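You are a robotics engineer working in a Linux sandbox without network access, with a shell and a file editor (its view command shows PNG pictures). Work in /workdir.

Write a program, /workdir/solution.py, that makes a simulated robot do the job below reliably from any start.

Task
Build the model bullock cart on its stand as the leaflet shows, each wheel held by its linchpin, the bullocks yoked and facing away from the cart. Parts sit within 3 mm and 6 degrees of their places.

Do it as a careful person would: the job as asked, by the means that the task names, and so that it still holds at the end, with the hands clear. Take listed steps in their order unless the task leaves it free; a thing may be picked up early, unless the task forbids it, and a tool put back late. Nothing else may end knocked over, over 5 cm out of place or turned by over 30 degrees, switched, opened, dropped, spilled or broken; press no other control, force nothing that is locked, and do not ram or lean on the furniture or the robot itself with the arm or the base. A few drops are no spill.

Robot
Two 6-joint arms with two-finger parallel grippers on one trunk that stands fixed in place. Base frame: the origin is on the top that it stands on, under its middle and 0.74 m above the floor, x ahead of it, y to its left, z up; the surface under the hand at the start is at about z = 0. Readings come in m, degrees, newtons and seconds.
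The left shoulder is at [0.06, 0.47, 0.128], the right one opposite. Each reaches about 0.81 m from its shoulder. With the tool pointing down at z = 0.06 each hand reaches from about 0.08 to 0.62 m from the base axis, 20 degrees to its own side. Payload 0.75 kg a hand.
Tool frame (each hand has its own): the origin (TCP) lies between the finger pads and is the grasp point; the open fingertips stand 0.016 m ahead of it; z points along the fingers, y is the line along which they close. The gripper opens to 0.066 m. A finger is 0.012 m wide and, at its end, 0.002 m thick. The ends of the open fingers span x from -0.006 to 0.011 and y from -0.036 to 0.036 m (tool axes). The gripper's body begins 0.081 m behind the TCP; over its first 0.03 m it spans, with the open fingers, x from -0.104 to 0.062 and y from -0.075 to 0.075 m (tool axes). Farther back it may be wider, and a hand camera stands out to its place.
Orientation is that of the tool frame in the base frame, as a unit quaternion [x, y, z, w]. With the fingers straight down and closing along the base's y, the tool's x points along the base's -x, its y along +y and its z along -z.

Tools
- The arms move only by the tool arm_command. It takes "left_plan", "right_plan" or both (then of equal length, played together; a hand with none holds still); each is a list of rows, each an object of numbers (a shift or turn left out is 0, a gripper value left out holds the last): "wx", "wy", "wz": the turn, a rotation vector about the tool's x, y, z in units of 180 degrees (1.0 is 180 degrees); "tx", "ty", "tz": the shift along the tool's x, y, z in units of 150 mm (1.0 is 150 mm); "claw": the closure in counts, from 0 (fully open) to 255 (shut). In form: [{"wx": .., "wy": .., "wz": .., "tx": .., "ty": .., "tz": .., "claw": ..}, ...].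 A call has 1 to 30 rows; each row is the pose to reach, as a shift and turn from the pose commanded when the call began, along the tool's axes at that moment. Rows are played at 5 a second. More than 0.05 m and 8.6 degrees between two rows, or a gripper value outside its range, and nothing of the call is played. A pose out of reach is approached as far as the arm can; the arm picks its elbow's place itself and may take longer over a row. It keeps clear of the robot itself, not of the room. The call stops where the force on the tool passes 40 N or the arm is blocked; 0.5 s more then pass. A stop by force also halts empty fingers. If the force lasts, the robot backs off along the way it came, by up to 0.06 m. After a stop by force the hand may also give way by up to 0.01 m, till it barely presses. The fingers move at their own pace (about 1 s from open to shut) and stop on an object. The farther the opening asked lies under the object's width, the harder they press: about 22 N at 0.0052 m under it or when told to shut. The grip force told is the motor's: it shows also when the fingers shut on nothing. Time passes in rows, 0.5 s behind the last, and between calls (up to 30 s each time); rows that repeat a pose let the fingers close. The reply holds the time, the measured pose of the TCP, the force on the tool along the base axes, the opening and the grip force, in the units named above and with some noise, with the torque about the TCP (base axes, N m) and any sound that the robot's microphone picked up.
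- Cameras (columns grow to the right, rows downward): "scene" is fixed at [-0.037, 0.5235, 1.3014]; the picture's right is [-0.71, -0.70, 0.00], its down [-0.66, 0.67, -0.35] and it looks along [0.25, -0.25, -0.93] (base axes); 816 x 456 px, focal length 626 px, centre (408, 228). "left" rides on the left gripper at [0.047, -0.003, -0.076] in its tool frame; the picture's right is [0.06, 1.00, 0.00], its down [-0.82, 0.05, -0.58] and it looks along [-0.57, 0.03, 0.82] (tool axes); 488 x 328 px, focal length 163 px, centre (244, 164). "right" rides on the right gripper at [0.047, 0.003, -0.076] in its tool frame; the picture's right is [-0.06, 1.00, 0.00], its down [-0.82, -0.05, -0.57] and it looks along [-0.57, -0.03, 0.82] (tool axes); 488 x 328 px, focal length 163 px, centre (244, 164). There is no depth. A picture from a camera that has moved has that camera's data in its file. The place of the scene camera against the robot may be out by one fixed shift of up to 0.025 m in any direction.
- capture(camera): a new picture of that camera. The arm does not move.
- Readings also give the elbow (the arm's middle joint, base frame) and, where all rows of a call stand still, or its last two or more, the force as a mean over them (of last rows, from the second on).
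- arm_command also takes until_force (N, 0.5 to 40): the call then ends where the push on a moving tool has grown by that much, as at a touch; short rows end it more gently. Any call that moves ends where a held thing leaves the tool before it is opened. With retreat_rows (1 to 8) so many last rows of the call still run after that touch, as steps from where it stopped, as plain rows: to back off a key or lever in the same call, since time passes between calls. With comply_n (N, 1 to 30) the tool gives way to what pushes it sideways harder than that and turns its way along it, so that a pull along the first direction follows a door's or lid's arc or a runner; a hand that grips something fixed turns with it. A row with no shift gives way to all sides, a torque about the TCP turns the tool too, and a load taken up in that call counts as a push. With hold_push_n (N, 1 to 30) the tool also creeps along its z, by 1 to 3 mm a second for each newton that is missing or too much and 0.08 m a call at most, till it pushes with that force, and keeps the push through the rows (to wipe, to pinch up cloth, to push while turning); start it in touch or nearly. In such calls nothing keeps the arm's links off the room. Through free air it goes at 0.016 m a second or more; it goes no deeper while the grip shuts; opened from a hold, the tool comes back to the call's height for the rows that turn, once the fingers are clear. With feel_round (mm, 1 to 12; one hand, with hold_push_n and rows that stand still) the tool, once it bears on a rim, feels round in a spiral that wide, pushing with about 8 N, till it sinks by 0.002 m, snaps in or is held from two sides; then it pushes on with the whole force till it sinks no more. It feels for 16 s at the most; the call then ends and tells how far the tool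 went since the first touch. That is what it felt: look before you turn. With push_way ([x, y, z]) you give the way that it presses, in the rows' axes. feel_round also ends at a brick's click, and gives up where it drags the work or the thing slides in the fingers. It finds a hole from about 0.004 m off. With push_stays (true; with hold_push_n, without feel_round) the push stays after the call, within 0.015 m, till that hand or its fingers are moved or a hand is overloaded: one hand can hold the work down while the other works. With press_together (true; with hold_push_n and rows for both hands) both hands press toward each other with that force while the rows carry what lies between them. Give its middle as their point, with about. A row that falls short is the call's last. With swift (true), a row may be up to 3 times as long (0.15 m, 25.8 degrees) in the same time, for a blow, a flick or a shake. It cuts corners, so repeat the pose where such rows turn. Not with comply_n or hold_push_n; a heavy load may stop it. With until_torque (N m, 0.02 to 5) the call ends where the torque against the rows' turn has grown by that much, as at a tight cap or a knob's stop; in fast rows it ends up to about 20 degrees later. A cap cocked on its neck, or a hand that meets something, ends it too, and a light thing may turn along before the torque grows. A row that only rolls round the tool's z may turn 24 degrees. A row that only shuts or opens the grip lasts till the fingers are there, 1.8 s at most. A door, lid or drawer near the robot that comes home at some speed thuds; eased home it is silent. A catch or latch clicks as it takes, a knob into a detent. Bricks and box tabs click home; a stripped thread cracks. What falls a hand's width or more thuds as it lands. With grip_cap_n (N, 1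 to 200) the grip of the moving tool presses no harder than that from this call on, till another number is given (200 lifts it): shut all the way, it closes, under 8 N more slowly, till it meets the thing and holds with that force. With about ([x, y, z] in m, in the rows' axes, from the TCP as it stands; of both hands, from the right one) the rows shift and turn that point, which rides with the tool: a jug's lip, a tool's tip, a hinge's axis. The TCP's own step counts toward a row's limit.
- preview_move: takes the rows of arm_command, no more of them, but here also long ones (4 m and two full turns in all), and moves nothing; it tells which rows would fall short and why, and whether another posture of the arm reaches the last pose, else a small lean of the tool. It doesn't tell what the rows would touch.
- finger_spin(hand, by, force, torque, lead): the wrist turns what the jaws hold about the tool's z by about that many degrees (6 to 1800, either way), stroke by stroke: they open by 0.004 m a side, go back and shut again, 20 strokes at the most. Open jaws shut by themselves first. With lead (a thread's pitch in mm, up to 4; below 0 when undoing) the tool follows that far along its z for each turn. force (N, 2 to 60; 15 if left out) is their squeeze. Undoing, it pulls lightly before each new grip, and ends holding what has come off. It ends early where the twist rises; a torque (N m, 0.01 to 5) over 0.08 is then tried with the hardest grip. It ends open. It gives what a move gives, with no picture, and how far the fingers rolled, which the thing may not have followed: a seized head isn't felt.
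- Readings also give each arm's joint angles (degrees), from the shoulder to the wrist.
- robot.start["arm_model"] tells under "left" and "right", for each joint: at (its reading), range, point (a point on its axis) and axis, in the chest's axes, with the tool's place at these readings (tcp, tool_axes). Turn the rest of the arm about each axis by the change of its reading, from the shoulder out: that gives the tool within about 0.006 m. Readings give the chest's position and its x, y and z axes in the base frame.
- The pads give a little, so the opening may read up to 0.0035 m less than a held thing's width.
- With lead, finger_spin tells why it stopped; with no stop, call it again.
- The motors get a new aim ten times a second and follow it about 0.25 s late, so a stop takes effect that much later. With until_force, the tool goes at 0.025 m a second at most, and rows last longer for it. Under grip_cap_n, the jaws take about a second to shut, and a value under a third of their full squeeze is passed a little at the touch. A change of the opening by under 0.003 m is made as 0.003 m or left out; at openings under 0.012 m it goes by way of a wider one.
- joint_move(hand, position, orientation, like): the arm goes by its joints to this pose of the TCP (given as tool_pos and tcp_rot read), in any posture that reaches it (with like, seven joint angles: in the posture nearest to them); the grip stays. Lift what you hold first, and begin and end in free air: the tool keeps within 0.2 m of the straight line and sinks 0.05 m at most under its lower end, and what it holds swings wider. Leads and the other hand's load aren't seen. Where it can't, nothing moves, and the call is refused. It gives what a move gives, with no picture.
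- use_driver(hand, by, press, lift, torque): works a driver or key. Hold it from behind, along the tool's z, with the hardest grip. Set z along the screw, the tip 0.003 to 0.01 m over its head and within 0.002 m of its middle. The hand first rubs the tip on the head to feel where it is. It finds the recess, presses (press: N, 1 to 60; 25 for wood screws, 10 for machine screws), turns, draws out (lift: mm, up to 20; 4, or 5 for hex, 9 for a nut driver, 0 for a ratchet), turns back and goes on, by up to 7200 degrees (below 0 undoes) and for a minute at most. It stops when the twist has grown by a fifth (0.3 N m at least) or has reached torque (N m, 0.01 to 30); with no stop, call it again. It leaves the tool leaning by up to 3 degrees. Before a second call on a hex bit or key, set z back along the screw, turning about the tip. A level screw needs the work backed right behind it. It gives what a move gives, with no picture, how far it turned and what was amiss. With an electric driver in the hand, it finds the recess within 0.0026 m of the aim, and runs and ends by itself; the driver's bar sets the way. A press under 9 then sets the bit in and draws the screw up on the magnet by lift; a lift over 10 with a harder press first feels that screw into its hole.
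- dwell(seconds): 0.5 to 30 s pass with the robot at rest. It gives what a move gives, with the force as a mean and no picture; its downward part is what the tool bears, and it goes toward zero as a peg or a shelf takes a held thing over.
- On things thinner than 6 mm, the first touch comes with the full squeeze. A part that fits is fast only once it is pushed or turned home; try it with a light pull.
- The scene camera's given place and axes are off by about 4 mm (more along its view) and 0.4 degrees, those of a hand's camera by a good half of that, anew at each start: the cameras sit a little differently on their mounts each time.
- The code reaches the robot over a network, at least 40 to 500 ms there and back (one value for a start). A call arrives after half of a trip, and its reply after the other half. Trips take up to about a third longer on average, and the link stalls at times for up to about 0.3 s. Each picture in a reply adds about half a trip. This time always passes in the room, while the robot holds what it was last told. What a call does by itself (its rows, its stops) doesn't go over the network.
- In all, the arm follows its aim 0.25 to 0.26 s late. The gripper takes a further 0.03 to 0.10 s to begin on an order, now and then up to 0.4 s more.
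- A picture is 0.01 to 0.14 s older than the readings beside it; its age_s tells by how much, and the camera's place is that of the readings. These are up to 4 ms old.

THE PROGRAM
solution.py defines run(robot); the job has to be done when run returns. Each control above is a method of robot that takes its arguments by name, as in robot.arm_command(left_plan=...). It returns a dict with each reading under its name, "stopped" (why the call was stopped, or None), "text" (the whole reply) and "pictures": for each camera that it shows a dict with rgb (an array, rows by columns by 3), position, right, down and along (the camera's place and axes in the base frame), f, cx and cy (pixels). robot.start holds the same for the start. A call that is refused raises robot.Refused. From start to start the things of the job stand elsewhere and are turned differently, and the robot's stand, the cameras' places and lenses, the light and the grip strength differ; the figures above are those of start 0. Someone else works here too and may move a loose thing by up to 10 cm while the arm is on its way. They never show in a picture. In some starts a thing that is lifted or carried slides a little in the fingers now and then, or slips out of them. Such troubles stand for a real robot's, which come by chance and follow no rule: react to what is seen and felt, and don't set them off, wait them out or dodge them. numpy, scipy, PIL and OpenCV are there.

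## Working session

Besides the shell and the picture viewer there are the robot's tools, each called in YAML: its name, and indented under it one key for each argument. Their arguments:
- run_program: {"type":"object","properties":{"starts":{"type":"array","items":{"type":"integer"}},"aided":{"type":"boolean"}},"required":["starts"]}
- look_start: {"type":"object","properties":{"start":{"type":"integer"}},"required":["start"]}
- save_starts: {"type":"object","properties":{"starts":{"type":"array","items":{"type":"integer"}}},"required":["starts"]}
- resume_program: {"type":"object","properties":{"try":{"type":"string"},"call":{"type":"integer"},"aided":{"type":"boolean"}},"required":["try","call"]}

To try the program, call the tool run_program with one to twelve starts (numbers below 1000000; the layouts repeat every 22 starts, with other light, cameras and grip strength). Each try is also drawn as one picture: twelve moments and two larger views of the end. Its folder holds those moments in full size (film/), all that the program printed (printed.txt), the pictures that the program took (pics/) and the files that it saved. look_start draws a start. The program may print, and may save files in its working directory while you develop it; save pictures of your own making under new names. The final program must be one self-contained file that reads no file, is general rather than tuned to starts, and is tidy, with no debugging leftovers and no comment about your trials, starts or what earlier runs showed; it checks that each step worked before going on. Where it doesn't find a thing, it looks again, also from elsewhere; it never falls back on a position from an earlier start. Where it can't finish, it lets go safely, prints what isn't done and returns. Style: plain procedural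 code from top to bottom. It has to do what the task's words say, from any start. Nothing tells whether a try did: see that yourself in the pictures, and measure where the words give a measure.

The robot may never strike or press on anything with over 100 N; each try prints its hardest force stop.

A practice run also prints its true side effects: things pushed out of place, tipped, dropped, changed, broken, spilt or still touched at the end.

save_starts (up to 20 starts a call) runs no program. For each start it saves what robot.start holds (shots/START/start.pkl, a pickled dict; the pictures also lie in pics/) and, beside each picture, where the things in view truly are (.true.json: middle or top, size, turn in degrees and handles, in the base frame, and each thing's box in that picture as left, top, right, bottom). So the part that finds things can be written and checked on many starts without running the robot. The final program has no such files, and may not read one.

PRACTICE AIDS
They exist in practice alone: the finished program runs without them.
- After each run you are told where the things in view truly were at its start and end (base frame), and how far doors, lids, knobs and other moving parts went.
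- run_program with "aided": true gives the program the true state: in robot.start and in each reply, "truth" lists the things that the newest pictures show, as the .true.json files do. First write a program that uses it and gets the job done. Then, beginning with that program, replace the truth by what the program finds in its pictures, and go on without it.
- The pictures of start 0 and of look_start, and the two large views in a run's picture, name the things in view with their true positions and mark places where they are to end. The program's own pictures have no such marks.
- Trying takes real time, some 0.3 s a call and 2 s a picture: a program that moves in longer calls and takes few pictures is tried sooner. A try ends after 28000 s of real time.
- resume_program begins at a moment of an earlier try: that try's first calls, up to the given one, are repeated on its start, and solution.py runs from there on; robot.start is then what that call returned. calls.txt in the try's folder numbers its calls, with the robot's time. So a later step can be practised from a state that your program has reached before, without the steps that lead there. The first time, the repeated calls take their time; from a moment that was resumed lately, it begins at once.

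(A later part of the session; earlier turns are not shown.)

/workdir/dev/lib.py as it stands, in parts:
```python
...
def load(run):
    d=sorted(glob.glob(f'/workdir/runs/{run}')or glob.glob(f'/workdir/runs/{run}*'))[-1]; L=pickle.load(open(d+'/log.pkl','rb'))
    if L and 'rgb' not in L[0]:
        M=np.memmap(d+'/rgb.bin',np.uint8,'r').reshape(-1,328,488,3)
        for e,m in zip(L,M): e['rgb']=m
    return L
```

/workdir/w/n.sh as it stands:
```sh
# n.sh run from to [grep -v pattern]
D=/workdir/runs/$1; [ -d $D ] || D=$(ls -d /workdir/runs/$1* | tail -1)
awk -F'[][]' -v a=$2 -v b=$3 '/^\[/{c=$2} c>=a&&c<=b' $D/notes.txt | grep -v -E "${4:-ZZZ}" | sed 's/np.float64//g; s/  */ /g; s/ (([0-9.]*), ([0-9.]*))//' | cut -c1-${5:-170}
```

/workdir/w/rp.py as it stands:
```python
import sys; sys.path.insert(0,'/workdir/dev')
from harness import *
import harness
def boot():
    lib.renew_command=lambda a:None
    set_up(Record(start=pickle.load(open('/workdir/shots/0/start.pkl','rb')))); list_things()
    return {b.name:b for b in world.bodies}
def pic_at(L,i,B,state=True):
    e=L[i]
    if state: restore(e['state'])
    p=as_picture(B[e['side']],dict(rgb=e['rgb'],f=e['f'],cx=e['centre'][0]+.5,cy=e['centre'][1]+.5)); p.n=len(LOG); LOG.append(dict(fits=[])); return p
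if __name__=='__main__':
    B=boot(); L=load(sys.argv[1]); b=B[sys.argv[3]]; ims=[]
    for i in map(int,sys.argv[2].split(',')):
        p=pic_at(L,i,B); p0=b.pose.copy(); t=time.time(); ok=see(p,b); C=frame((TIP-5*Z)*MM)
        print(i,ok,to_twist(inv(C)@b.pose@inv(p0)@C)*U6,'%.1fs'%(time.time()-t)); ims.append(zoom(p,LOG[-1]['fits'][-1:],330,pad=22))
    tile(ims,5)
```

run_program:
  starts: [3,5,9,11,13,15,18,20]
  aided: true

```text
start 3: the program ran to its end; ended at 2294 s after 1068 calls; force stops 0; side effects: none; picture: runs/038_start3/film.png
truly, at the start (base frame, m): cart stand middle [0.325, 0.208, 0.04], turned -83.0 degrees; cart wheel middle [0.405, 0.525, 0.044], turned 0.0 degrees; cart side rail middle [0.375, -0.112, 0.026], turned -89.0 degrees; cart wheel middle [0.405, 0.45, 0.044], turned 0.0 degrees; cart side rail middle [0.375, -0.167, 0.026], turned -89.0 degrees; white toy bullock middle [0.394, 0.37, 0.047], turned -90.0 degrees; black toy bullock middle [0.374, -0.052, 0.047], turned -89.0 degrees; cart bed middle [0.308, 0.012, 0.035], turned -89.0 degrees; cart yoke middle [0.225, -0.118, 0.027], turned -89.0 degrees; green peg doll middle [0.398, 0.641, 0.021], turned 108.0 degrees; cart body board middle [0.304, -0.068, 0.011], turned -89.0 degrees; green cloth middle [0.388, -0.278, 0.024], its own corners [[0.388, -0.267, 0.001], [0.304, -0.326, 0.002], [0.439, -0.246, 0.033], [0.515, -0.295, 0.001]], 17% lying open; cart leaflet middle [0.6, 0.144, 0.133], turned -91.0 degrees; cart wheel board middle [0.345, 0.45, 0.007], turned -90.0 degrees; yellow plug middle [0.259, -0.392, 0.02], turned -90.0 degrees; yellow lead middle [0.381, -0.413, 0.016]
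truly, at the end (base frame, m): cart stand middle [0.325, 0.208, 0.04], turned -83.0 degrees; white toy bullock middle [0.239, 0.229, 0.051], turned -83.0 degrees; black toy bullock middle [0.247, 0.166, 0.051], turned -83.0 degrees; cart bed middle [0.334, 0.209, 0.081], turned -84.0 degrees; cart yoke middle [0.228, 0.197, 0.085], turned -84.0 degrees; green peg doll middle [0.339, 0.21, 0.093], turned -49.0 degrees; yellow plug middle [0.259, -0.434, 0.02], turned -90.0 degrees; yellow plug middle [0.259, -0.392, 0.02], turned -90.0 degrees; green plug middle [0.259, -0.476, 0.02], turned -90.0 degrees; green plug middle [0.259, -0.518, 0.02], turned -90.0 degrees; cart wheel board middle [0.345, 0.45, 0.007], turned -90.0 degrees; narrow lead board middle [0.355, -0.455, 0.007], turned -90.0 degrees; yellow lead middle [0.381, -0.413, 0.016]; green lead middle [0.381, -0.497, 0.016]; green cloth middle [0.388, -0.278, 0.024], its own corners [[0.388, -0.267, 0.001], [0.304, -0.326, 0.002], [0.439, -0.246, 0.033], [0.515, -0.295, 0.001]], 17% lying open; white plug middle [0.259, 0.704, 0.02], turned -90.0 degrees
[74] TEST DROP left wheel aim [402.99 117.35  65.25]
[76] dropped
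[76] looking for left wheel
[90] the left wheel is not where it was
[485] TEST DROP white bullock show [299.64  80.18 177.5 ]
[487] dropped
[487] looking for white bullock
[720] TEST DROP left rail show [300.19  79.76 178.58]
[722] dropped
[722] looking for left rail
The cart is built.

start 5: the program ran to its end; ended at 2103 s after 1091 calls; force stops 0; side effects: none; picture: runs/038_start5/film.png
truly, at the start (base frame, m): cart stand middle [0.335, 0.168, 0.04], turned -88.0 degrees; cart wheel middle [0.405, 0.475, 0.044], turned 0.0 degrees; brass linchpin middle [0.247, 0.537, 0.006], turned -101.0 degrees; cart side rail middle [0.365, -0.139, 0.026], turned -79.0 degrees; cart wheel middle [0.405, 0.4, 0.044], turned 0.0 degrees; brass linchpin middle [0.174, 0.415, 0.006], turned 142.0 degrees; cart side rail middle [0.375, -0.193, 0.026], turned -79.0 degrees; white toy bullock middle [0.394, 0.32, 0.047], turned -90.0 degrees; black toy bullock middle [0.353, -0.08, 0.047], turned -79.0 degrees; cart bed middle [0.277, -0.029, 0.035], turned -79.0 degrees; cart yoke middle [0.218, -0.172, 0.027], turned -79.0 degrees; green peg doll middle [0.39, 0.543, 0.021], turned 131.0 degrees; cart body board middle [0.287, -0.108, 0.011], turned -79.0 degrees; green cloth middle [0.388, -0.328, 0.024], its own corners [[0.388, -0.317, 0.001], [0.304, -0.376, 0.002], [0.439, -0.296, 0.033], [0.515, -0.345, 0.001]], 17% lying open; cart leaflet middle [0.601, 0.113, 0.133], turned -90.0 degrees; cart wheel board middle [0.345, 0.4, 0.007], turned -90.0 degrees
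truly, at the end (base frame, m): cart stand middle [0.335, 0.168, 0.04], turned -88.0 degrees; cart wheel middle [0.401, 0.125, 0.057], turned 2.0 degrees; cart side rail middle [0.41, 0.191, 0.094], turned 92.0 degrees; cart wheel middle [0.398, 0.214, 0.057], turned 2.0 degrees; cart side rail middle [0.411, 0.148, 0.094], turned -88.0 degrees; white toy bullock middle [0.251, 0.197, 0.051], turned -88.0 degrees; black toy bullock middle [0.254, 0.133, 0.051], turned -88.0 degrees; cart bed middle [0.345, 0.168, 0.081], turned -88.0 degrees; cart yoke middle [0.239, 0.165, 0.085], turned -88.0 degrees; green peg doll middle [0.349, 0.167, 0.093], turned -138.0 degrees; yellow plug middle [0.259, -0.442, 0.02], turned -90.0 degrees; yellow plug middle [0.259, -0.484, 0.02], turned -90.0 degrees; green plug middle [0.259, -0.526, 0.02], turned -90.0 degrees; cart wheel board middle [0.345, 0.4, 0.007], turned -90.0 degrees; yellow lead middle [0.381, -0.463, 0.016]; green cloth middle [0.388, -0.328, 0.024], its own corners [[0.388, -0.317, 0.001], [0.304, -0.376, 0.002], [0.439, -0.296, 0.033], [0.515, -0.345, 0.001]], 17% lying open
[175] the fingers missed the left linchpin
[409] the fingers missed the right linchpin
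[411] no way to take the right linchpin
[424] the fingers missed the right linchpin
[490] TEST DROP right linchpin aim [406.21 225.12 103.89]
[492] dropped
[492] looking for right linchpin
[518] no way to seat the right linchpin
[518] no way to seat the right linchpin
[523] looking for right linchpin
[753] TEST DROP bed aim [350.58 163.37 114.98]
[755] dropped
[755] looking for bed
[996] TEST DROP yoke show [299.93  79.07 176.49]
[998] dropped
[998] looking for yoke
The cart is built.

start 9: the program ran to its end; ended at 2140 s after 1258 calls; force stops 0; side effects: none; picture: runs/038_start9/film.png
truly, at the start (base frame, m): cart stand middle [0.313, 0.19, 0.04], turned -94.0 degrees; cart wheel middle [0.405, 0.525, 0.044], turned 0.0 degrees; cart side rail middle [0.374, -0.11, 0.026], turned -93.0 degrees; cart wheel middle [0.405, 0.45, 0.044], turned 0.0 degrees; brass linchpin middle [0.185, 0.47, 0.006], turned -142.0 degrees; cart side rail middle [0.371, -0.165, 0.026], turned -93.0 degrees; white toy bullock middle [0.394, 0.37, 0.047], turned -90.0 degrees; black toy bullock middle [0.376, -0.05, 0.047], turned -93.0 degrees; cart bed middle [0.315, 0.018, 0.035], turned -93.0 degrees; cart yoke middle [0.224, -0.107, 0.027], turned -93.0 degrees; green peg doll middle [0.265, 0.4, 0.025], turned -90.0 degrees; cart body board middle [0.306, -0.061, 0.011], turned -93.0 degrees; green cloth middle [0.388, -0.278, 0.024], its own corners [[0.387, -0.268, 0.001], [0.304, -0.326, 0.002], [0.439, -0.246, 0.033], [0.515, -0.295, 0.001]], 17% lying open; cart leaflet middle [0.606, 0.206, 0.133], turned -89.0 degrees; yellow plug middle [0.259, -0.392, 0.02], turned -90.0 degrees; yellow lead middle [0.381, -0.413, 0.016]
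truly, at the end (base frame, m): cart stand middle [0.313, 0.19, 0.04], turned -94.0 degrees; cart wheel middle [0.382, 0.229, 0.057], turned 176.0 degrees; brass linchpin middle [0.374, 0.125, 0.068], turned -113.0 degrees; cart side rail middle [0.39, 0.206, 0.094], turned -94.0 degrees; cart wheel middle [0.375, 0.141, 0.057], turned 176.0 degrees; brass linchpin middle [0.383, 0.245, 0.068], turned -61.0 degrees; cart side rail middle [0.387, 0.163, 0.094], turned -93.0 degrees; white toy bullock middle [0.234, 0.227, 0.051], turned -94.0 degrees; black toy bullock middle [0.229, 0.164, 0.051], turned -94.0 degrees; cart bed middle [0.323, 0.189, 0.081], turned -94.0 degrees; cart yoke middle [0.217, 0.196, 0.085], turned -94.0 degrees; green peg doll middle [0.328, 0.188, 0.093], turned 85.0 degrees; yellow plug middle [0.259, -0.434, 0.02], turned -90.0 degrees; yellow plug middle [0.259, -0.392, 0.02], turned -90.0 degrees; green plug middle [0.259, -0.476, 0.02], turned -90.0 degrees; green plug middle [0.259, -0.518, 0.02], turned -90.0 degrees
[150] the left linchpin is not where it was
[341] no way to take the right linchpin
[431] no way to take the right linchpin
[471] no way to take the right linchpin
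[507] no way to take the right linchpin
[536] no way to take the right linchpin
[562] no way to take the right linchpin
[598] no way to take the right linchpin
[639] no way to seat the right linchpin
[639] no way to seat the right linchpin
[644] looking for right linchpin
[690] miss right linchpin 11.46
[812] TEST DROP black bullock show [301.49  80.8  176.82]
[814] dropped
[814] looking for black bullock
[1094] TEST DROP right rail aim [396.65 202.16 123.88]
[1096] dropped
[1096] looking for right rail
[1134] TEST DROP doll aim [333.51 185.3  123.44]
[1136] dropped
[1136] looking for doll
The cart is built.

start 11: the program ran to its end; ended at 3584 s after 1874 calls; force stops 0; side effects: cart yoke is still touched; picture: runs/038_start11/film.png
truly, at the start (base frame, m): cart stand middle [0.327, 0.206, 0.04], turned -84.0 degrees; cart wheel middle [0.405, 0.525, 0.044], turned 0.0 degrees; brass linchpin middle [0.194, 0.584, 0.006], turned -178.0 degrees; cart side rail middle [0.414, -0.115, 0.026], turned -87.0 degrees; cart wheel middle [0.405, 0.45, 0.044], turned 0.0 degrees; brass linchpin middle [0.191, 0.428, 0.006], turned -141.0 degrees; cart side rail middle [0.416, -0.17, 0.026], turned -87.0 degrees; white toy bullock middle [0.394, 0.37, 0.047], turned -90.0 degrees; black toy bullock middle [0.411, -0.056, 0.047], turned -87.0 degrees; cart bed middle [0.343, 0.006, 0.035], turned -87.0 degrees; cart yoke middle [0.264, -0.127, 0.027], turned -87.0 degrees; green peg doll middle [0.265, 0.4, 0.025], turned -90.0 degrees; cart body board middle [0.342, -0.074, 0.011], turned -87.0 degrees; green cloth middle [0.388, -0.278, 0.024], its own corners [[0.387, -0.268, 0.001], [0.304, -0.326, 0.002], [0.439, -0.246, 0.033],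 [0.515, -0.295, 0.001]], 17% lying open; cart leaflet middle [0.605, 0.2, 0.133], turned -90.0 degrees; yellow plug middle [0.259, -0.392, 0.02], turned -90.0 degrees
truly, at the end (base frame, m): cart stand middle [0.327, 0.206, 0.04], turned -84.0 degrees; cart wheel middle [0.387, 0.257, 0.057], turned -174.0 degrees; brass linchpin middle [0.384, 0.271, 0.068], turned -73.0 degrees; cart side rail middle [0.39, 0.207, 0.11], turned 102.0 degrees; cart wheel middle [0.396, 0.165, 0.057], turned 12.0 degrees; cart side rail middle [0.397, 0.172, 0.095], turned 99.0 degrees; white toy bullock middle [0.241, 0.229, 0.051], turned -85.0 degrees; black toy bullock middle [0.251, 0.125, 0.026], turned 4.0 degrees; cart bed middle [0.331, 0.188, 0.079], turned -80.0 degrees; cart yoke middle [0.222, 0.17, 0.077], turned -78.0 degrees; green peg doll middle [0.334, 0.18, 0.089], turned 159.0 degrees; yellow plug middle [0.259, -0.392, 0.02], turned -90.0 degrees; yellow plug middle [0.259, -0.434, 0.02], turned -90.0 degrees; green plug middle [0.259, -0.476, 0.02], turned -90.0 degrees; green plug middle [0.259, -0.518, 0.02], turned -90.0 degrees; yellow lead middle [0.381, -0.413, 0.016]
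[111] TEST DROP right wheel show [300.77  80.89 183.85]
[113] dropped
[113] looking for right wheel
[320] TEST DROP left linchpin show [299.59 -79.12 183.81]
[322] dropped
[322] looking for left linchpin
[340] the part has slipped out of the right hand
[340] looking for left linchpin
[958] TEST DROP yoke aim [236.74 191.69 114.21]
[960] dropped
[960] looking for yoke
[992] the yoke is not where it was
[1047] the yoke is not where it was
[1089] something is in the way of the left hand
[1110] the fingers missed the yoke
[1161] miss yoke 17.08
[1177] miss yoke 17.77
[1189] miss yoke 16.80
[1190] the yoke does not go in
[1268] miss yoke 15.86
[1293] miss yoke 15.60
[1309] miss yoke 15.12
[1310] the yoke does not go in
[1326] something is in the way of the right hand
[1376] the fingers missed the yoke
[1427] miss yoke 17.88
[1439] miss yoke 16.90
[1448] miss yoke 18.43
[1449] the yoke does not go in
[1529] miss yoke 15.57
[1542] miss yoke 15.73
[1559] miss yoke 16.19
[1560] the yoke does not go in
[1594] miss yoke 15.88
[1610] miss yoke 15.74
[1619] miss yoke 15.38
[1620] the yoke does not go in
[1647] miss yoke 15.82
[1661] miss yoke 16.22
[1684] miss yoke 16.26
[1685] the yoke does not go in
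[1737] something is in the way of the left hand
[1788] miss yoke 17.07
[1802] miss yoke 16.82
[1821] miss yoke 16.62
[1822] the yoke does not go in
[1844] miss yoke 16.58
[1862] miss yoke 16.81
[1871] miss yoke 15.68
[1872] the yoke does not go in
Stopped: the yoke does not go in
Not in place: yoke

start 13: the program ran to its end; ended at 1874 s after 987 calls; force stops 0; side effects: none; picture: runs/038_start13/film.png
truly, at the start (base frame, m): cart stand middle [0.306, 0.157, 0.04], turned -94.0 degrees; cart wheel middle [0.405, 0.475, 0.044], turned 0.0 degrees; brass linchpin middle [0.194, 0.487, 0.006], turned -171.0 degrees; cart side rail middle [0.416, -0.147, 0.026], turned -90.0 degrees; cart wheel middle [0.405, 0.4, 0.044], turned 0.0 degrees; brass linchpin middle [0.186, 0.348, 0.006], turned -1.0 degrees; cart side rail middle [0.416, -0.202, 0.026], turned -90.0 degrees; white toy bullock middle [0.394, 0.32, 0.047], turned -90.0 degrees; black toy bullock middle [0.416, -0.087, 0.047], turned -90.0 degrees; cart bed middle [0.352, -0.022, 0.035], turned -90.0 degrees; cart yoke middle [0.266, -0.151, 0.027], turned -90.0 degrees; green peg doll middle [0.299, 0.586, 0.021], turned -120.0 degrees; cart body board middle [0.346, -0.102, 0.011], turned -90.0 degrees; green cloth middle [0.388, -0.328, 0.024], its own corners [[0.387, -0.318, 0.001], [0.304, -0.376, 0.002], [0.439, -0.296, 0.033], [0.515, -0.345, 0.001]], 17% lying open; cart leaflet middle [0.605, 0.15, 0.133], turned -90.0 degrees; cart wheel board middle [0.345, 0.4, 0.007], turned -90.0 degrees
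truly, at the end (base frame, m): cart stand middle [0.306, 0.157, 0.04], turned -94.0 degrees; cart wheel middle [0.374, 0.197, 0.057], turned 176.0 degrees; brass linchpin middle [0.374, 0.211, 0.068], turned 45.0 degrees; cart side rail middle [0.379, 0.13, 0.094], turned 86.0 degrees; cart wheel middle [0.367, 0.108, 0.057], turned -4.0 degrees; brass linchpin middle [0.367, 0.093, 0.068], turned -111.0 degrees; cart side rail middle [0.382, 0.174, 0.094], turned 86.0 degrees; white toy bullock middle [0.226, 0.194, 0.051], turned -94.0 degrees; black toy bullock middle [0.222, 0.131, 0.051], turned -94.0 degrees; cart bed middle [0.315, 0.156, 0.081], turned -94.0 degrees; cart yoke middle [0.208, 0.164, 0.085], turned 86.0 degrees; green peg doll middle [0.319, 0.156, 0.093], turned 18.0 degrees; yellow plug middle [0.259, -0.442, 0.02], turned -90.0 degrees; yellow plug middle [0.259, -0.484, 0.02], turned -90.0 degrees; cart wheel board middle [0.345, 0.4, 0.007], turned -90.0 degrees; green plug middle [0.259, -0.526, 0.02], turned -90.0 degrees
[148] the fingers missed the left linchpin
[152] looking for left linchpin
[298] the fingers missed the right linchpin
[459] TEST DROP white bullock aim [228.71 191.4   75.11]
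[461] dropped
[461] looking for white bullock
[662] TEST DROP bed aim [315.98 155.5  114.76]
[664] dropped
[664] looking for bed
[852] TEST DROP doll aim [321.18 155.33 124.39]
[854] dropped
[854] looking for doll
The cart is built.

start 15: the program ran to its end; ended at 2240 s after 911 calls; force stops 1, the hardest at 40 N; side effects: none; picture: runs/038_start15/film.png
truly, at the start (base frame, m): cart stand middle [0.355, 0.108, 0.04], turned -92.0 degrees; cart wheel middle [0.411, 0.424, 0.044], turned 0.0 degrees; brass linchpin middle [0.271, 0.428, 0.023], turned -90.0 degrees; cart side rail middle [0.376, -0.211, 0.026], turned -90.0 degrees; cart wheel middle [0.411, 0.349, 0.044], turned 0.0 degrees; brass linchpin middle [0.184, 0.348, 0.006], turned -37.0 degrees; cart side rail middle [0.376, -0.266, 0.026], turned -90.0 degrees; white toy bullock middle [0.401, 0.269, 0.047], turned -90.0 degrees; black toy bullock middle [0.376, -0.151, 0.047], turned -90.0 degrees; cart bed middle [0.312, -0.085, 0.035], turned -90.0 degrees; cart yoke middle [0.226, -0.215, 0.027], turned -90.0 degrees; green peg doll middle [0.369, 0.519, 0.021], turned 110.0 degrees; cart body board middle [0.307, -0.165, 0.011], turned -90.0 degrees; green cloth middle [0.388, -0.378, 0.024], its own corners [[0.387, -0.368, 0.001], [0.304, -0.426, 0.002], [0.439, -0.346, 0.033], [0.515, -0.395, 0.001]], 17% lying open; cart leaflet middle [0.605, 0.1, 0.133], turned -90.0 degrees; yellow plug middle [0.259, -0.492, 0.02], turned -90.0 degrees
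truly, at the end (base frame, m): cart stand middle [0.363, 0.126, 0.04], turned -85.0 degrees; cart wheel middle [0.424, 0.176, 0.057], turned -175.0 degrees; cart side rail middle [0.376, -0.211, 0.026], turned -90.0 degrees; cart wheel middle [0.432, 0.088, 0.057], turned 6.0 degrees; brass linchpin middle [0.434, 0.073, 0.068], turned -180.0 degrees; cart side rail middle [0.376, -0.266, 0.026], turned -90.0 degrees; black toy bullock middle [0.376, -0.151, 0.047], turned -90.0 degrees; cart bed middle [0.311, -0.084, 0.035], turned -91.0 degrees; cart yoke middle [0.226, -0.215, 0.027], turned -90.0 degrees; green peg doll middle [0.369, 0.519, 0.021], turned 110.0 degrees; yellow plug middle [0.259, -0.492, 0.02], turned -90.0 degrees; yellow plug middle [0.259, -0.534, 0.02], turned -90.0 degrees; green cloth middle [0.388, -0.378, 0.024], its own corners [[0.387, -0.368, 0.001], [0.304, -0.426, 0.002], [0.439, -0.346, 0.033], [0.515, -0.395, 0.001]], 17% lying open; cart wheel board middle [0.351, 0.349, 0.007], turned -90.0 degrees; yellow lead middle [0.381, -0.513, 0.016]; green plug middle [0.259, -0.576, 0.02], turned -90.0 degrees
[407] TEST DROP left linchpin aim [421.65  45.07 104.07]
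[409] dropped
[409] looking for left linchpin
[450] something is in the way of the right hand
[466] the left linchpin is not where it was
[473] looking for left linchpin
[632] the left arm was stopped near its goal
[728] miss left linchpin 12.33
[737] miss left linchpin 11.77
[748] miss left linchpin 11.68
[749] the left linchpin does not go in
[813] looking for right linchpin
[877] no way to take the right linchpin
[879] no way to take the right linchpin
[881] no way to take the right linchpin
[883] no way to take the right linchpin
[885] no way to take the right linchpin
[887] no way to take the right linchpin
[890] no way to take the right linchpin
[892] no way to take the right linchpin
[895] no way to take the right linchpin
[897] no way to take the right linchpin
[899] no way to take the right linchpin
[901] no way to take the right linchpin
[903] no way to take the right linchpin
[905] no way to take the right linchpin
[907] no way to take the right linchpin
[909] no way to take the right linchpin
Stopped: no way to take the right linchpin
Not in place: right linchpin, white bullock, black bullock, bed, left rail, right rail, doll, yoke

start 18: the program ran to its end; ended at 2205 s after 973 calls; force stops 0; side effects: none; picture: runs/038_start18/film.png
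truly, at the start (base frame, m): cart stand middle [0.342, 0.2, 0.04], turned -80.0 degrees; cart wheel middle [0.405, 0.525, 0.044], turned 0.0 degrees; brass linchpin middle [0.219, 0.604, 0.006], turned -91.0 degrees; cart side rail middle [0.394, -0.119, 0.026], turned -93.0 degrees; cart wheel middle [0.405, 0.45, 0.044], turned 0.0 degrees; brass linchpin middle [0.204, 0.505, 0.02], turned 90.0 degrees; cart side rail middle [0.391, -0.174, 0.026], turned -93.0 degrees; white toy bullock middle [0.394, 0.37, 0.047], turned -90.0 degrees; black toy bullock middle [0.397, -0.059, 0.047], turned -93.0 degrees; cart bed middle [0.336, 0.009, 0.035], turned -93.0 degrees; cart yoke middle [0.244, -0.115, 0.027], turned -93.0 degrees; green peg doll middle [0.265, 0.4, 0.025], turned -90.0 degrees; cart body board middle [0.326, -0.07, 0.011], turned -93.0 degrees; cart leaflet middle [0.603, 0.213, 0.133], turned -91.0 degrees; green cloth middle [0.388, -0.278, 0.024], its own corners [[0.387, -0.268, 0.001], [0.304, -0.326, 0.002], [0.439, -0.246, 0.033], [0.515, -0.295, 0.001]], 17% lying open; cart wheel board middle [0.345, 0.45, 0.007], turned -90.0 degrees
truly, at the end (base frame, m): cart stand middle [0.342, 0.2, 0.04], turned -81.0 degrees; cart wheel middle [0.399, 0.254, 0.057], turned -171.0 degrees; brass linchpin middle [0.416, 0.152, 0.068], turned 174.0 degrees; cart side rail middle [0.413, 0.234, 0.094], turned 99.0 degrees; cart wheel middle [0.413, 0.167, 0.057], turned -171.0 degrees; brass linchpin middle [0.397, 0.269, 0.068], turned 117.0 degrees; cart side rail middle [0.421, 0.19, 0.094], turned 99.0 degrees; white toy bullock middle [0.256, 0.218, 0.051], turned -81.0 degrees; black toy bullock middle [0.266, 0.155, 0.051], turned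 -81.0 degrees; cart bed middle [0.352, 0.201, 0.081], turned -80.0 degrees; cart yoke middle [0.247, 0.183, 0.085], turned -81.0 degrees; green peg doll middle [0.356, 0.202, 0.093], turned 92.0 degrees; yellow plug middle [0.259, -0.434, 0.02], turned -90.0 degrees; yellow plug middle [0.259, -0.392, 0.02], turned -90.0 degrees; green plug middle [0.259, -0.476, 0.02], turned -90.0 degrees; green plug middle [0.259, -0.518, 0.02], turned -90.0 degrees
[142] the left arm was stopped near its goal
[152] the left arm was stopped near its goal
[379] TEST DROP black bullock aim [280.83 157.02  76.19]
[381] dropped
[381] looking for black bullock
[723] TEST DROP doll show [300.8   78.34 186.38]
[725] dropped
[725] looking for doll
[856] TEST DROP yoke show [300.13  77.31 177.68]
[858] dropped
[858] looking for yoke
[902] miss yoke 12.92
The cart is built.

start 20: the program ran to its end; ended at 2016 s after 1120 calls; force stops 0; side effects: none; picture: runs/038_start20/film.png
truly, at the start (base frame, m): cart stand middle [0.319, 0.184, 0.04], turned -90.0 degrees; cart wheel middle [0.405, 0.525, 0.044], turned 0.0 degrees; brass linchpin middle [0.191, 0.606, 0.006], turned -143.0 degrees; cart side rail middle [0.38, -0.121, 0.026], turned -90.0 degrees; cart wheel middle [0.405, 0.45, 0.044], turned 0.0 degrees; brass linchpin middle [0.183, 0.457, 0.006], turned -155.0 degrees; cart side rail middle [0.38, -0.176, 0.026], turned -90.0 degrees; white toy bullock middle [0.394, 0.37, 0.047], turned -90.0 degrees; black toy bullock middle [0.379, -0.061, 0.047], turned -90.0 degrees; cart bed middle [0.314, 0.004, 0.035], turned -90.0 degrees; cart yoke middle [0.23, -0.126, 0.027], turned -90.0 degrees; green peg doll middle [0.265, 0.4, 0.025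], turned -90.0 degrees; cart body board middle [0.31, -0.076, 0.011], turned -90.0 degrees; green cloth middle [0.388, -0.278, 0.024], its own corners [[0.387, -0.268, 0.001], [0.304, -0.326, 0.002], [0.439, -0.246, 0.033], [0.515, -0.295, 0.001]], 17% lying open; cart leaflet middle [0.597, 0.261, 0.133], turned -90.0 degrees; yellow plug middle [0.259, -0.392, 0.02], turned -90.0 degrees
truly, at the end (base frame, m): cart stand middle [0.319, 0.184, 0.04], turned -90.0 degrees; cart wheel middle [0.384, 0.229, 0.057], turned 0.0 degrees; cart side rail middle [0.394, 0.206, 0.094], turned 89.0 degrees; white toy bullock middle [0.236, 0.217, 0.051], turned -90.0 degrees; black toy bullock middle [0.236, 0.152, 0.051], turned -90.0 degrees; cart bed middle [0.328, 0.185, 0.081], turned -91.0 degrees; cart yoke middle [0.222, 0.187, 0.085], turned 89.0 degrees; yellow plug middle [0.259, -0.434, 0.02], turned -90.0 degrees; yellow plug middle [0.259, -0.392, 0.02], turned -90.0 degrees; green plug middle [0.259, -0.476, 0.02], turned -90.0 degrees; green plug middle [0.259, -0.518, 0.02], turned -90.0 degrees; cart wheel board middle [0.345, 0.45, 0.007], turned -90.0 degrees; narrow lead board middle [0.355, -0.455, 0.007], turned -90.0 degrees; yellow lead middle [0.381, -0.413, 0.016]; green lead middle [0.381, -0.497, 0.016]; green cloth middle [0.388, -0.278, 0.024], its own corners [[0.387, -0.268, 0.001], [0.304, -0.326, 0.002], [0.439, -0.246, 0.033], [0.515, -0.295, 0.001]], 17% lying open
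[113] TEST DROP right wheel show [299.49  80.28 179.95]
[115] dropped
[115] looking for right wheel
[322] the fingers missed the right linchpin
[633] the part has slipped out of the left hand
[633] looking for bed
[660] TEST DROP bed aim [327.53 186.76 115.13]
[662] dropped
[662] looking for bed
[756] TEST DROP left rail show [301.1   78.47 177.42]
[758] dropped
[758] looking for left rail
[776] no clear way for the left arm
The cart is built.
```

```bash
cd /workdir; sh w/n.sh 038_start11 958 1165 "settle\|views\|identify\|CHECK" 150 | head -120
```

```text
[958] CHECKPOINT 958 standoff real 1921
[958] TEST DROP yoke aim [236.74 191.69 114.21]
[960] dropped
[960] CHECKPOINT 960 yoke real 1922
[960] looking for yoke
[960] views left yoke 45 45 24.84
[964] pic354 l yoke n127 s0.63 m0.42 e-0.1 x7 WIDE 
[964] views left yoke 45 45 25.83
[966] pic355 l yoke n150 s0.83 m0.64 e2.9 x5 WIDE 
[966] plan yoke left w 13.00 [-0. 0. 1.] 28 1.91 0 [-0.14 0.17 -0.97]
[969] pic356 l yoke n143 s0.86 m0.56 e1.6 x1 
[970] settle 0 1.00 [ 0.29 -0.1 0.06 -0.25 0.13 -0.15] [-1. 1. 1. 1. -1. 0.]
[971] pic357 l yoke n151 s0.84 m0.56 e1.7 x2 
[972] settle 0 1.77 [-0.44 -0.05 -0.02 0.18 0. 0.02] [-1. 1. 1. 1. -1. 1.]
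[973] settle 1 1.51 [-0.09 0.09 0.23 -0.01 -0.42 0.03] [-1. 1. 1. 1. -1. 1.]
[974] settle 2 0.75 [-0.04 0.02 -0.11 0.19 0.03 -0.32] [-1. 1. 1. 0. -1. 1.]
[975] pic358 l yoke n162 s0.85 m0.61 e2.5 x3 WIDE 
[976] settle 0 0.28 [-0.1 0.04 -0.12 0.16 0.15 -0.28] [-1. 1. 1. 1. -1. 1.]
[977] pic359 l yoke n153 s0.87 m0.71 e3.6 x2 WIDE 
[978] settle 0 0.79 [-0. 0.02 0.03 0.19 -0.08 0.04] [-1. 1. 1. 1. -1. 1.]
[979] settle 1 0.96 [ 0.11 -0.01 -0.12 0.04 0.24 0.4 ] [-0. 1. 1. 1. -1. 1.]
[980] settle 2 0.64 [ 0.03 0.06 -0.06 0.04 -0.07 -0.22] [-1. 1. 1. 0. -1. 1.]
[981] pic360 l bed n276 s0.91 m0.77 e5.0 x2 WIDE 
[981] pic360 l yoke n163 s0.80 m0.66 e3.2 x3 WIDE 
[981] at grip [ 4.21 4.19 2.94 12.86 -9.71 -5.69]
[982] gap 15.30 13.00
[984] pic361 l bed n348 s0.92 m0.76 e5.7 x4 WIDE 
[984] pic361 l yoke n178 s0.80 m0.67 e3.5 x8 WIDE 
[984] SLID yoke [-1.76 -2.34 -5.97 -8.13 1.04 -4.32] [ 0.19 -0.27 0.94]
[984] lifted [ 3.37 1.53 8.07 20.93 -11.48 -1.12] 15.30
[984] CHECKPOINT 984 yoke real 1951
[984] held inf 6.80
[986] pic362 l yoke n172 s0.77 m0.67 e3.5 x0 
[986] views right yoke 45 45 17.50
[988] pic363 r yoke n72 s0.67 m0.61 e1.5 x3 WIDE 
[992] pic364 r yoke n26 s0.53 m0.43 e-0.4 x2 WIDE REJECT
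[992] the yoke is not where it was
[992] CHECKPOINT 992 yoke real 1964
[992] held inf 6.99
[996] pic365 l yoke n158 s0.76 m0.65 e3.2 x11 
[996] SLID yoke [ 1.29 1.81 -0.59 -3.06 0.6 2.52] [-0.73 -0.14 0.67]
[996] views right yoke 45 45 15.94
[998] pic366 r yoke n74 s0.79 m0.74 e2.4 x7 WIDE 
[1001] pic367 r bed n102 s0.93 m0.80 e3.0 x13 WIDE 
[1001] pic367 r yoke n89 s0.84 m0.72 e2.7 x2 
[1002] settle 0 0.84 [ 0.02 -0.01 0.05 -0.27 -0.05 -0.77] [ 1. 1. -1. 1. -1. 0.]
[1003] pic368 r yoke n91 s0.81 m0.63 e1.9 x1 
[1004] settle 0 0.68 [-0.08 0.01 -0.03 0.37 0.27 -1.64] [ 1. 1. -1. 1. -1. 0.]
[1005] pic369 r yoke n112 s0.83 m0.59 e1.7 x2 
[1005] at grip [ 0.24 0.04 -0.19 -0.35 -0.07 -1.38]
[1006] gap 9.90 13.00
[1009] pic370 l yoke n117 s0.74 m0.58 e1.7 x5 
[1010] pic371 r yoke n59 s0.57 m0.39 e-0.6 x3 REJECT
[1010] passed [ 1.32 0.92 -1.19 -2.27 2.18 -5.73] 8.80
[1010] CHECKPOINT 1010 yoke real 1982
[1010] held inf 4.36
[1014] pic372 r yoke n63 s0.70 m0.42 e-0.4 x4 WIDE 
[1014] SLID yoke [-10.39 1.06 7.59 0.31 -12.63 -1.72] [-0.84 0.01 0.54]
[1014] views left yoke 45 45 26.30
[1016] pic373 l yoke n124 s0.82 m0.72 e3.0 x22 WIDE 
[1019] pic374 l yoke n89 s0.81 m0.56 e1.1 x1 WIDE 
[1020] settle 0 1.04 [ 0.1 0.06 -0.19 0.24 0.15 -0.23] [-1. 1. -1. -1. -1. 1.]
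[1021] pic375 l right n77 s0.58 m0.42 e-0.3 x1 REJECT
[1021] pic375 l yoke n97 s0.80 m0.58 e1.5 x1 
[1022] settle 0 1.15 [-0.01 -0.17 0.39 -0.31 -0.15 0.25] [-1. 1. -1. -1. -1. 1.]
[1023] settle 1 1.64 [-0.07 0.28 -0.41 0.15 -0.04 -0.28] [-1. 1. -1. -1. -1. 1.]
[1024] settle 2 1.10 [-0.11 -0.12 0.05 0.04 -0.08 -0.12] [-1. 1. -1. -1. -1. 1.]
[1025] settle 3 1.39 [ 0.06 -0.21 0.41 -0.19 -0.13 0.23] [-1. 1. -1. -1. -1. 1.]
[1026] settle 4 0.88 [-0.03 0.07 -0.3 0.35 0.13 -0.2 ] [-1. 1. -1. -1. -1. 1.]
[1027] pic376 l yoke n111 s0.78 m0.57 e1.6 x2 WIDE 
[1028] settle 0 1.11 [-0.14 0.12 -0.29 0.42 0.3 -0.2 ] [-1. 1. -1. -1. -1. 1.]
[1029] settle 1 0.73 [ 0.11 -0.15 0.33 -0.42 -0.14 0.56] [-1. 1. -1. -1. -1. 1.]
[1030] pic377 l yoke n165 s0.79 m0.57 e1.8 x1 WIDE 
[1031] settle 0 0.83 [ 0.09 0.11 -0.07 -0.15 -0.01 0.23] [-1. 1. -1. -1. -1. 1.]
[1032] settle 1 0.72 [-0.03 -0.08 0.01 0.14 0.13 0.03] [-1. 1. -1. -1. -1. 1.]
[1033] pic378 l yoke n127 s0.81 m0.56 e1.5 x2 WIDE 
[1033] at grip [ 0.53 1.22 -2.06 -0.34 6.55 -0.77]
[1034] gap 8.80 13.00
[1037] pic379 r yoke n71 s0.81 m0.62 e1.5 x8 WIDE 
[1038] pic380 l yoke n61 s0.42 m0.31 e-1.4 x5 REJECT
[1038] SLID yoke [ -2.37 -1.58 -12.92 1.53 -5.54 0.53] [-0.76 -0.09 0.64]
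[1038] passed [ 4.7 0.59 10.37 -1.96 12.09 -1.34] 8.80
[1038] CHECKPOINT 1038 yoke real 2010
[1038] held inf 7.44
[1042] pic381 l yoke n107 s0.63 m0.56 e1.4 x8 WIDE 
[1042] SLID yoke [ 6.49 1.66 11.6 0.97 7.84 3.33] [0.3 0.89 0.34]
[1042] views right yoke 45 45 22.90
[1044] pic382 r first board n16 s1.00 m0.81 e0.5 x4 WIDE 
[1044] pic382 r yoke n92 s0.53 m0.46 e0.2 x6 WIDE 
[1047] pic383 r left n78 s0.61 m0.42 e-0.5 x2 REJECT
[1047] pic383 r yoke n61 s0.47 m0.37 e-0.8 x0 REJECT
[1047] the yoke is not where it was
[1049] CHECKPOINT 1049 yoke real 2026
[1049] held inf 7.09
[1051] pic384 l yoke n119 s0.66 m0.45 e0.1 x1 WIDE 
[1051] SLID yoke [-6.85 -0.37 5.71 1.45 -4.82 1.86] [-0.71 -0.09 0.7 ]
[1051] views right yoke 45 45 21.10
[1053] pic385 r first board n49 s0.74 m0.69 e1.4 x2 WIDE 
[1053] pic385 r yoke n116 s0.82 m0.73 e3.0 x8 WIDE 
[1056] pic386 r yoke n101 s0.68 m0.58 e1.5 x2 WIDE 
[1057] settle 0 1.24 [-0.06 -0.01 0.01 -0.44 0.12 0.28] [ 1. 1. -1. 1. -1. -1.]
[1058] pic387 r yoke n77 s0.67 m0.56 e1.2 x0 WIDE 
[1059] settle 0 1.53 [ 0.11 0.01 0.1 0.83 -0.3 -0.75] [ 1. 1. -1. 1. -1. -1.]
[1060] settle 1 0.45 [-0.03 0.17 -0.42 -0.54 0.43 0.59] [ 1. 1. -1. 1. -1. -1.]
[1061] pic388 r yoke n103 s0.67 m0.53 e1.2 x2 
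[1062] settle 0 0.99 [-0.01 0.11 0.06 0.33 -0.21 -0.56] [ 1. 1. -1. 1. -1. -1.]
[1063] settle 1 0.92 [ 0.02 -0.16 0.32 0.45 -0.1 -0.26] [ 1. 1. -1. 1. -1. -1.]
[1064] settle 2 0.77 [-0.09 0.07 -0.14 -0.09 0.15 0.31] [ 1. 1. -1. 1. -1. -1.]
[1065] pic389 r yoke n100 s0.68 m0.53 e1.1 x1 
[1066] settle 0 1.18 [-0.02 0.13 0.21 0.85 -0.16 -0.9 ] [ 1. 1. -1. 1. -1. -1.]
[1067] settle 1 0.82 [ 0.12 -0.19 0.34 -0.1 -0.36 0.12] [ 1. 1. -1. 1. -1. -1.]
[1068] settle 2 0.62 [ 0.01 -0.06 -0.18 -0.68 0.29 0.58] [ 1. 1. -1. 1. -1. -1.]
[1069] pic390 r yoke n102 s0.70 m0.55 e1.4 x2 WIDE 
[1069] at grip [-1.38 -0.55 -0.32 -0.27 0.47 -0.46]
[1070] gap 12.60 13.00
[1073] pic391 l first board n31 s0.82 m0.72 e1.3 x9 WIDE 
[1073] pic391 l yoke n83 s0.59 m0.48 e0.5 x9 WIDE 
[1074] pic392 r yoke n82 s0.45 m0.42 e-0.1 x8 REJECT
[1074] SLID yoke [ -3.46 -1.41 -12.72 -3.07 7.18 2.7 ] [-0.84 0.06 0.53]
[1074] passed [ 3.89 0.93 12.6 3.04 -6.52 -3.3 ] 13.60
```

```bash
cd /workdir; sh w/n.sh 038_start15 405 880 "settle\|views\|identify\|CHECK\|pic\|aim\|shown\|held\|lean" 190 | head -90
```

```text
[407] pic149 l left linchpin n41 s0.94 m0.69 e1.2 x0 
[407] views right left linchpin 0 0 0.00 (0.12, 0.2)
[407] CHECKPOINT 407 standoff real 1203
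[407] TEST DROP left linchpin aim [421.65 45.07 104.07]
[409] dropped
[409] CHECKPOINT 409 left linchpin real 1204
[409] looking for left linchpin
[409] views left left linchpin 42 45 12.52
[411] pic150 l left linchpin n21 s0.45 m0.16 e-2.3 x0 REJECT
[411] identify left linchpin False [] 
[413] identify left linchpin False [0.38] [430.24 -37.91 15.19]
[417] identify left linchpin False [0.66] [465.23 64.39 17.97]
[421] identify left linchpin False [0.21] [368.34 -36.27 16.02]
[423] identify left linchpin False [ 0.47 -0.37 -0.99] [431.08 -42.23 10.5 ]
[427] identify left linchpin True [1.09 0.55] [452.85 44.6 40.74]
[427] views left left linchpin 18 33 18.90
[431] pic156 l left linchpin n18 s0.81 m0.64 e0.4 x13 
[431] plan left linchpin right w 37.00 [ 0.27 -0.96 0.04] 6 16.42 2 [ 0.02 0.51 -0.86]
[436] pic157 r left linchpin not in view
[437] settle 0 2.73 [-0.03 0.43 -0.11 -0.07 0.05 -0.08] [ 0. 1. 1. 1. -1. -1.]
[438] settle 1 1.87 [-0.06 -0.44 0.45 0.45 -0.17 -0.17] [ 0. 1. 1. 1. -1. -1.]
[439] settle 2 2.34 [ 0.18 0.37 -1.09 -0.18 0.76 0.42] [ 1. 1. 1. 1. -1. -1.]
[440] pic158 r left linchpin n16 s0.94 m0.77 e0.7 x2 WIDE 
[441] settle 0 0.92 [ 0.05 -0.27 0.35 -0.24 -0.03 0.1 ] [ 1. 1. 1. 1. -1. -1.]
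[442] settle 1 2.19 [-0.26 -0.35 0.96 0.45 -0.54 -0.22] [ 1. 1. 1. 1. -1. -1.]
[443] settle 2 2.42 [ 0.13 -0.61 0.66 -0.16 -0.24 -0.11] [ 1. 1. 1. 1. -1. -1.]
[444] settle 3 1.00 [-0.11 0.35 -0.54 0.09 0.38 -0.23] [ 1. 1. 1. 1. -1. -1.]
[445] settle 4 1.79 [-0.03 0.39 -0.81 -0.35 0.29 0.33] [ 1. 1. 1. 1. -1. -1.]
[446] pic159 r left linchpin n29 s0.85 m0.71 e1.1 x1 WIDE 
[447] settle 0 5.19 [ 0.1 0.45 -1.9 -0.18 0.72 0.39] [ 1. -1. 1. 1. -1. -1.]
[448] settle 1 4.35 [ 0.08 -0.67 0.49 0.15 -0.35 0.03] [ 1. -1. 1. 1. -1. -1.]
[449] settle 2 3.75 [ 0.07 -0.55 0.33 0.08 -0.16 -0.06] [ 1. -1. 1. 1. -1. -1.]
[450] something is in the way of the right hand
[450] CHECKPOINT 450 left linchpin real 1284
[450] views left left linchpin 17 17 21.95
[454] pic160 l left linchpin n19 s0.37 m0.15 e-2.4 x0 REJECT
[454] views left left linchpin 15 15 23.86
[456] pic161 l left linchpin n40 s0.72 m0.55 e0.3 x9 
[456] plan left linchpin right w 37.00 [ 0.25 -0.96 0.15] 3 18.58 2 [ 0.04 0.66 -0.75]
[461] pic162 r left linchpin n41 s0.68 m0.64 e1.1 x10 WIDE 
[464] settle 0 1.16 [-0.14 0. 0.04 -0.1 0.16 -0.09] [ 1. 1. 1. 1. 1. -1.]
[465] pic163 r stand n291 s0.91 m0.78 e5.9 x9 WIDE 
[465] pic163 r left linchpin n40 s0.45 m0.32 e-1.2 x6 WIDE REJECT
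[466] the left linchpin is not where it was
[466] CHECKPOINT 466 left linchpin real 1323
[466] views left left linchpin 8 17 27.19
[471] pic164 l left linchpin n12 s0.19 m0.09 e-2.8 x2 REJECT
[471] views left left linchpin 22 27 25.86
[473] pic165 l left linchpin n8 s0.33 m0.13 e-2.1 x1 WIDE REJECT
[473] looking for left linchpin
[473] views left left linchpin 45 45 14.01
[475] pic166 l left linchpin n28 s0.46 m0.19 e-2.2 x0 REJECT
[475] identify left linchpin False [] 
[477] identify left linchpin False [0.07] [380.44 -39.15 16.03]
[481] identify left linchpin False [0.07] [380.45 -38.96 16.01]
[483] identify left linchpin False [ 0.78 -0.29] [485.28 100.45 17.05]
[487] identify left linchpin False [0.52 0.49] [481.85 97. 20.03]
[489] identify left linchpin False [ 1.18 1.06 -1.92] [478.67 92.68 23.52]
[491] identify left linchpin False [0.08] [408.43 -38.02 14.99]
[495] identify left linchpin False [0.2] [408.46 -37.82 15.22]
[499] identify left linchpin False [ 0.8 -2.27] [470.38 82.03 28.35]
[503] identify left linchpin False [0.08] [408.43 -38.02 14.99]
[505] identify left linchpin False [0.2] [384.07 -40.01 15.17]
[507] identify left linchpin False [ 0.8 -2.27] [470.38 82.03 28.35]
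[511] identify left linchpin False [-0.33] [409.61 -36.92 15.07]
[513] identify left linchpin False [0.35] [424.34 -37.3 15.24]
[517] identify left linchpin False [-0.04 -2.21] [400.83 -27.28 25.53]
[519] identify left linchpin False [0.47] [422.12 -37.96 15.66]
[523] identify left linchpin False [0.82] [437.04 426.21 15.92]
[525] identify left linchpin False [ 0.21 -1.2 ] [441.08 56.83 45.3 ]
[529] identify left linchpin False [0.47] [422.12 -37.96 15.66]
[533] identify left linchpin False [0.35] [424.34 -37.3 15.24]
[535] identify left linchpin False [0.76] [ 360.75 -326.19 107.17]
[539] identify left linchpin False [-0.33] [409.61 -36.92 15.07]
[543] identify left linchpin False [0.26] [371.37 -38.39 16.31]
[547] identify left linchpin False [ 0.28 -0.03] [ 383.69 -338.27 47.29]
[549] identify left linchpin False [-0.33] [409.61 -36.92 15.07]
[553] identify left linchpin False [0.35] [424.34 -37.3 15.24]
[557] identify left linchpin False [ 0.15 -0.68 -0.79] [ 359.64 -325.23 85.64]
[561] identify left linchpin False [0.3] [383.4 -37.71 16.6 ]
[565] identify left linchpin False [0.37] [367.82 -39.52 12.78]
[569] identify left linchpin False [0.28] [467.83 79.69 26.27]
[571] identify left linchpin False [0.3] [383.4 -37.71 16.6 ]
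[575] identify left linchpin False [0.37] [367.82 -39.52 12.78]
[579] identify left linchpin False [0.28] [467.83 79.69 26.27]
[581] identify left linchpin False [1.02] [463.63 85.39 28.71]
[583] identify left linchpin False [0.9] [463.47 85.36 28.98]
[585] identify left linchpin False [-0.14 -0.16 -1.27 -1.83] [479.25 573.49 18.32]
[589] identify left linchpin False [1.02] [463.63 85.39 28.71]
[593] identify left linchpin False [0.9] [463.47 85.36 28.98]
```

```bash
cd /workdir; sh w/n.sh 038_start15 596 880 "settle\|views\|identify\|CHECK\|pic\|aim\|shown\|held\|lean" 190 | head -0; awk -F'[][]' '$2>=596 && $2<=880' runs/038_start15/notes.txt | grep -v "settle\|views\|False\|CHECK\|pic\|aim\|shown\|held" | cut -c1-200; python3 - <<'E'
import pickle,sys,numpy as np
sys.path.insert(0,'/workdir/w')
from rp import *
L=pickle.load(open('runs/038_start15/log.pkl','rb')); last=None
for i,e in enumerate(L):
    if e['call']>400:
        s=' '.join(f"{t['name'][-5:]}{np.round(np.array(t['centre'])*1e3).astype(int)}t{t.get('tilt')}" for t in e['truth'] if 'linchpin' in t['name'] or 'stand' in t['name'])
        if s!=last and 'chpin' in s: print(i,e['call'],s)
        last=s
E
```

```text
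[605] identify left linchpin True [2.71 2.34] [188.19 346.1   15.26]
[614] plan left linchpin left w 11.50 [ 0.03 -0.99 -0.11] 100 8.42 1 [-0.02  0.16 -0.99]
[630] !! arm_command stopped in row 14 (left hand): the force on the tool passed its limit at 40 N (the readings are from after the stop); the commanded pose is now the measured one t: 1502.0 left joi
[632] the left arm was stopped near its goal
[654] plan left linchpin left w 37.00 [ 0.13 -0.99  0.03] 67 11.38 2 [ 0.06  0.01 -1.  ]
[665] at grip [ 0.88 -0.14  0.32  0.39 -0.7  -0.39]
[666] gap 35.70 37.00
[668] lifted [ 1.05 -0.03  0.79  0.14 -0.26 -0.35] 35.70
[679] at grip [ 0.38  0.04  0.4  -1.02 -0.32 -0.55]
[680] gap 4.60 5.50
[684] passed [ 1.1  -0.14  0.67 -0.81  0.2   0.09] 4.50
[700] at grip [-0.01  1.01 -0.21 -0.01  0.01 -0.29]
[701] gap 10.40 11.50
[705] passed [-0.27 -0.15 -0.1  -1.23 -0.75 -0.48] 10.40
[705] seat left 4.29 [ 0.02 -0.01 -1.  ]
[728] entered [12.33  1.4   0.31] hand [ -1.15   0.34 -12.32  -0.2   -0.24   0.15]
[728] miss left linchpin 12.33
[737] entered [11.77  1.22  0.13] hand [ -1.02   1.02 -11.74  -0.11   0.07  -0.19]
[737] miss left linchpin 11.77
[748] entered [11.68  1.45  0.24] hand [ -1.13   0.73 -11.65  -0.25  -0.02  -0.53]
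[748] miss left linchpin 11.68
[749] the left linchpin does not go in
[749] seat left 5.54 [ 0.01 -0.02 -1.  ]
[776] entered [7.61 1.58 0.57] hand [ 0.16 -0.01 -7.58  0.34  0.46  0.06]
[778] entered [3.17 0.82 0.13] hand [-0.15  0.59 -3.17 -0.11 -0.07  0.15]
[780] entered [2.05 1.49 0.04] hand [ 0.44  0.18 -2.05 -0.02 -0.03 -0.18]
[784] released True [-1.89  1.43  7.29] 1.22
[786] inspected True [-1.52  1.46  7.22] 0.94
[788] inspected True [-1.2   1.52  7.08] 0.64
[793] lean [ 2.56  0.06 -0.62] 0.44 TRUE 8 [0.432, 0.073, 0.068]
[804] caged [-0.96 -1.16  1.16] 12.50
[806] lean [-1.4   0.02 -0.56] 0.39 TRUE 5 [0.434, 0.073, 0.068]
[813] looking for right linchpin
[873] identify right linchpin True [1.17 0.85 0.35] [470.84  85.53  19.8 ]
[877] no way to take the right linchpin
[879] no way to take the right linchpin
147 401 stand[355 108  40]t0 chpin[299  82 184]t1 chpin[184 348   6]t90
149 407 stand[355 108  40]t0 chpin[419  46 105]t1 chpin[184 348   6]t90
150 411 stand[355 108  40]t0 chpin[454  52  35]t180 chpin[184 348   6]t90
159 446 stand[355 108  40]t0 chpin[455  54  35]t179 chpin[184 348   6]t90
160 454 stand[355 108  40]t0 chpin[457  56  35]t175 chpin[184 348   6]t90
163 465 stand[363 126  40]t0 chpin[471  88  35]t173 chpin[184 348   6]t90
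211 625 stand[363 126  40]t0 chpin[471  88  35]t173 chpin[182 350   6]t90
212 634 stand[363 126  40]t0 chpin[471  88  35]t173 chpin[177 353   6]t90
216 668 stand[363 126  40]t0 chpin[471  88  35]t173 chpin[177 355  33]t90
217 670 stand[363 126  40]t0 chpin[471  88  35]t173 chpin[337 -69 210]t136
218 672 stand[363 126  40]t0 chpin[471  88  35]t173 chpin[337 -69 211]t136
219 675 stand[363 126  40]t0 chpin[471  88  35]t173 chpin[338 -70 211]t136
222 683 stand[363 126  40]t0 chpin[471  88  35]t173 chpin[338 -70 210]t136
224 689 stand[363 126  40]t0 chpin[471  88  35]t173 chpin[320  93 240]t51
225 691 stand[363 126  40]t0 chpin[471  88  35]t173 chpin[320  93 239]t51
226 695 stand[363 126  40]t0 chpin[471  88  35]t173 chpin[320  93 238]t51
228 700 stand[363 126  40]t0 chpin[471  88  35]t173 chpin[320  93 237]t51
229 704 stand[363 126  40]t0 chpin[471  88  35]t173 chpin[320  92 237]t51
231 709 stand[363 126  40]t0 chpin[471  88  35]t173 chpin[299  82 185]t1
232 711 stand[363 126  40]t0 chpin[471  88  35]t173 chpin[299  82 185]t2
234 716 stand[363 126  40]t0 chpin[471  88  35]t173 chpin[299  81 185]t2
235 720 stand[363 126  40]t0 chpin[471  88  35]t173 chpin[435  71 108]t2
237 726 stand[363 126  40]t0 chpin[471  88  35]t173 chpin[433  71  89]t2
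238 728 stand[363 126  40]t0 chpin[471  88  35]t173 chpin[433  71  81]t1
239 730 stand[363 126  40]t0 chpin[471  88  35]t173 chpin[433  71  89]t1
240 732 stand[363 126  40]t0 chpin[471  88  35]t173 chpin[434  73  89]t2
241 735 stand[363 126  40]t0 chpin[471  88  35]t173 chpin[434  73  85]t2
242 737 stand[363 126  40]t0 chpin[471  88  35]t173 chpin[435  72  80]t1
243 739 stand[363 126  40]t0 chpin[471  88  35]t173 chpin[435  73  91]t1
244 742 stand[363 126  40]t0 chpin[471  88  35]t173 chpin[435  72  90]t2
245 746 stand[363 126  40]t0 chpin[471  88  35]t173 chpin[434  72  85]t2
246 748 stand[363 126  40]t0 chpin[471  88  35]t173 chpin[435  71  81]t1
247 751 stand[363 126  40]t0 chpin[471  88  35]t173 chpin[299  78 175]t1
248 753 stand[363 126  40]t0 chpin[471  88  35]t173 chpin[299  79 176]t1
250 758 stand[363 126  40]t0 chpin[471  88  35]t173 chpin[298  80 177]t1
251 762 stand[363 126  40]t0 chpin[471  88  35]t173 chpin[433  73 104]t2
253 769 stand[363 126  40]t0 chpin[471  88  35]t173 chpin[433  73  89]t1
254 774 stand[363 126  40]t0 chpin[471  88  35]t173 chpin[433  72  87]t1
255 776 stand[363 126  40]t0 chpin[471  88  35]t173 chpin[433  73  76]t0
256 778 stand[363 126  40]t0 chpin[471  88  35]t173 chpin[434  73  72]t1
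257 780 stand[363 126  40]t0 chpin[471  88  35]t173 chpin[433  73  70]t1
258 784 stand[363 126  40]t0 chpin[471  88  35]t173 chpin[432  73  68]t8
267 806 stand[363 126  40]t0 chpin[471  87  35]t173 chpin[434  73  68]t5
```

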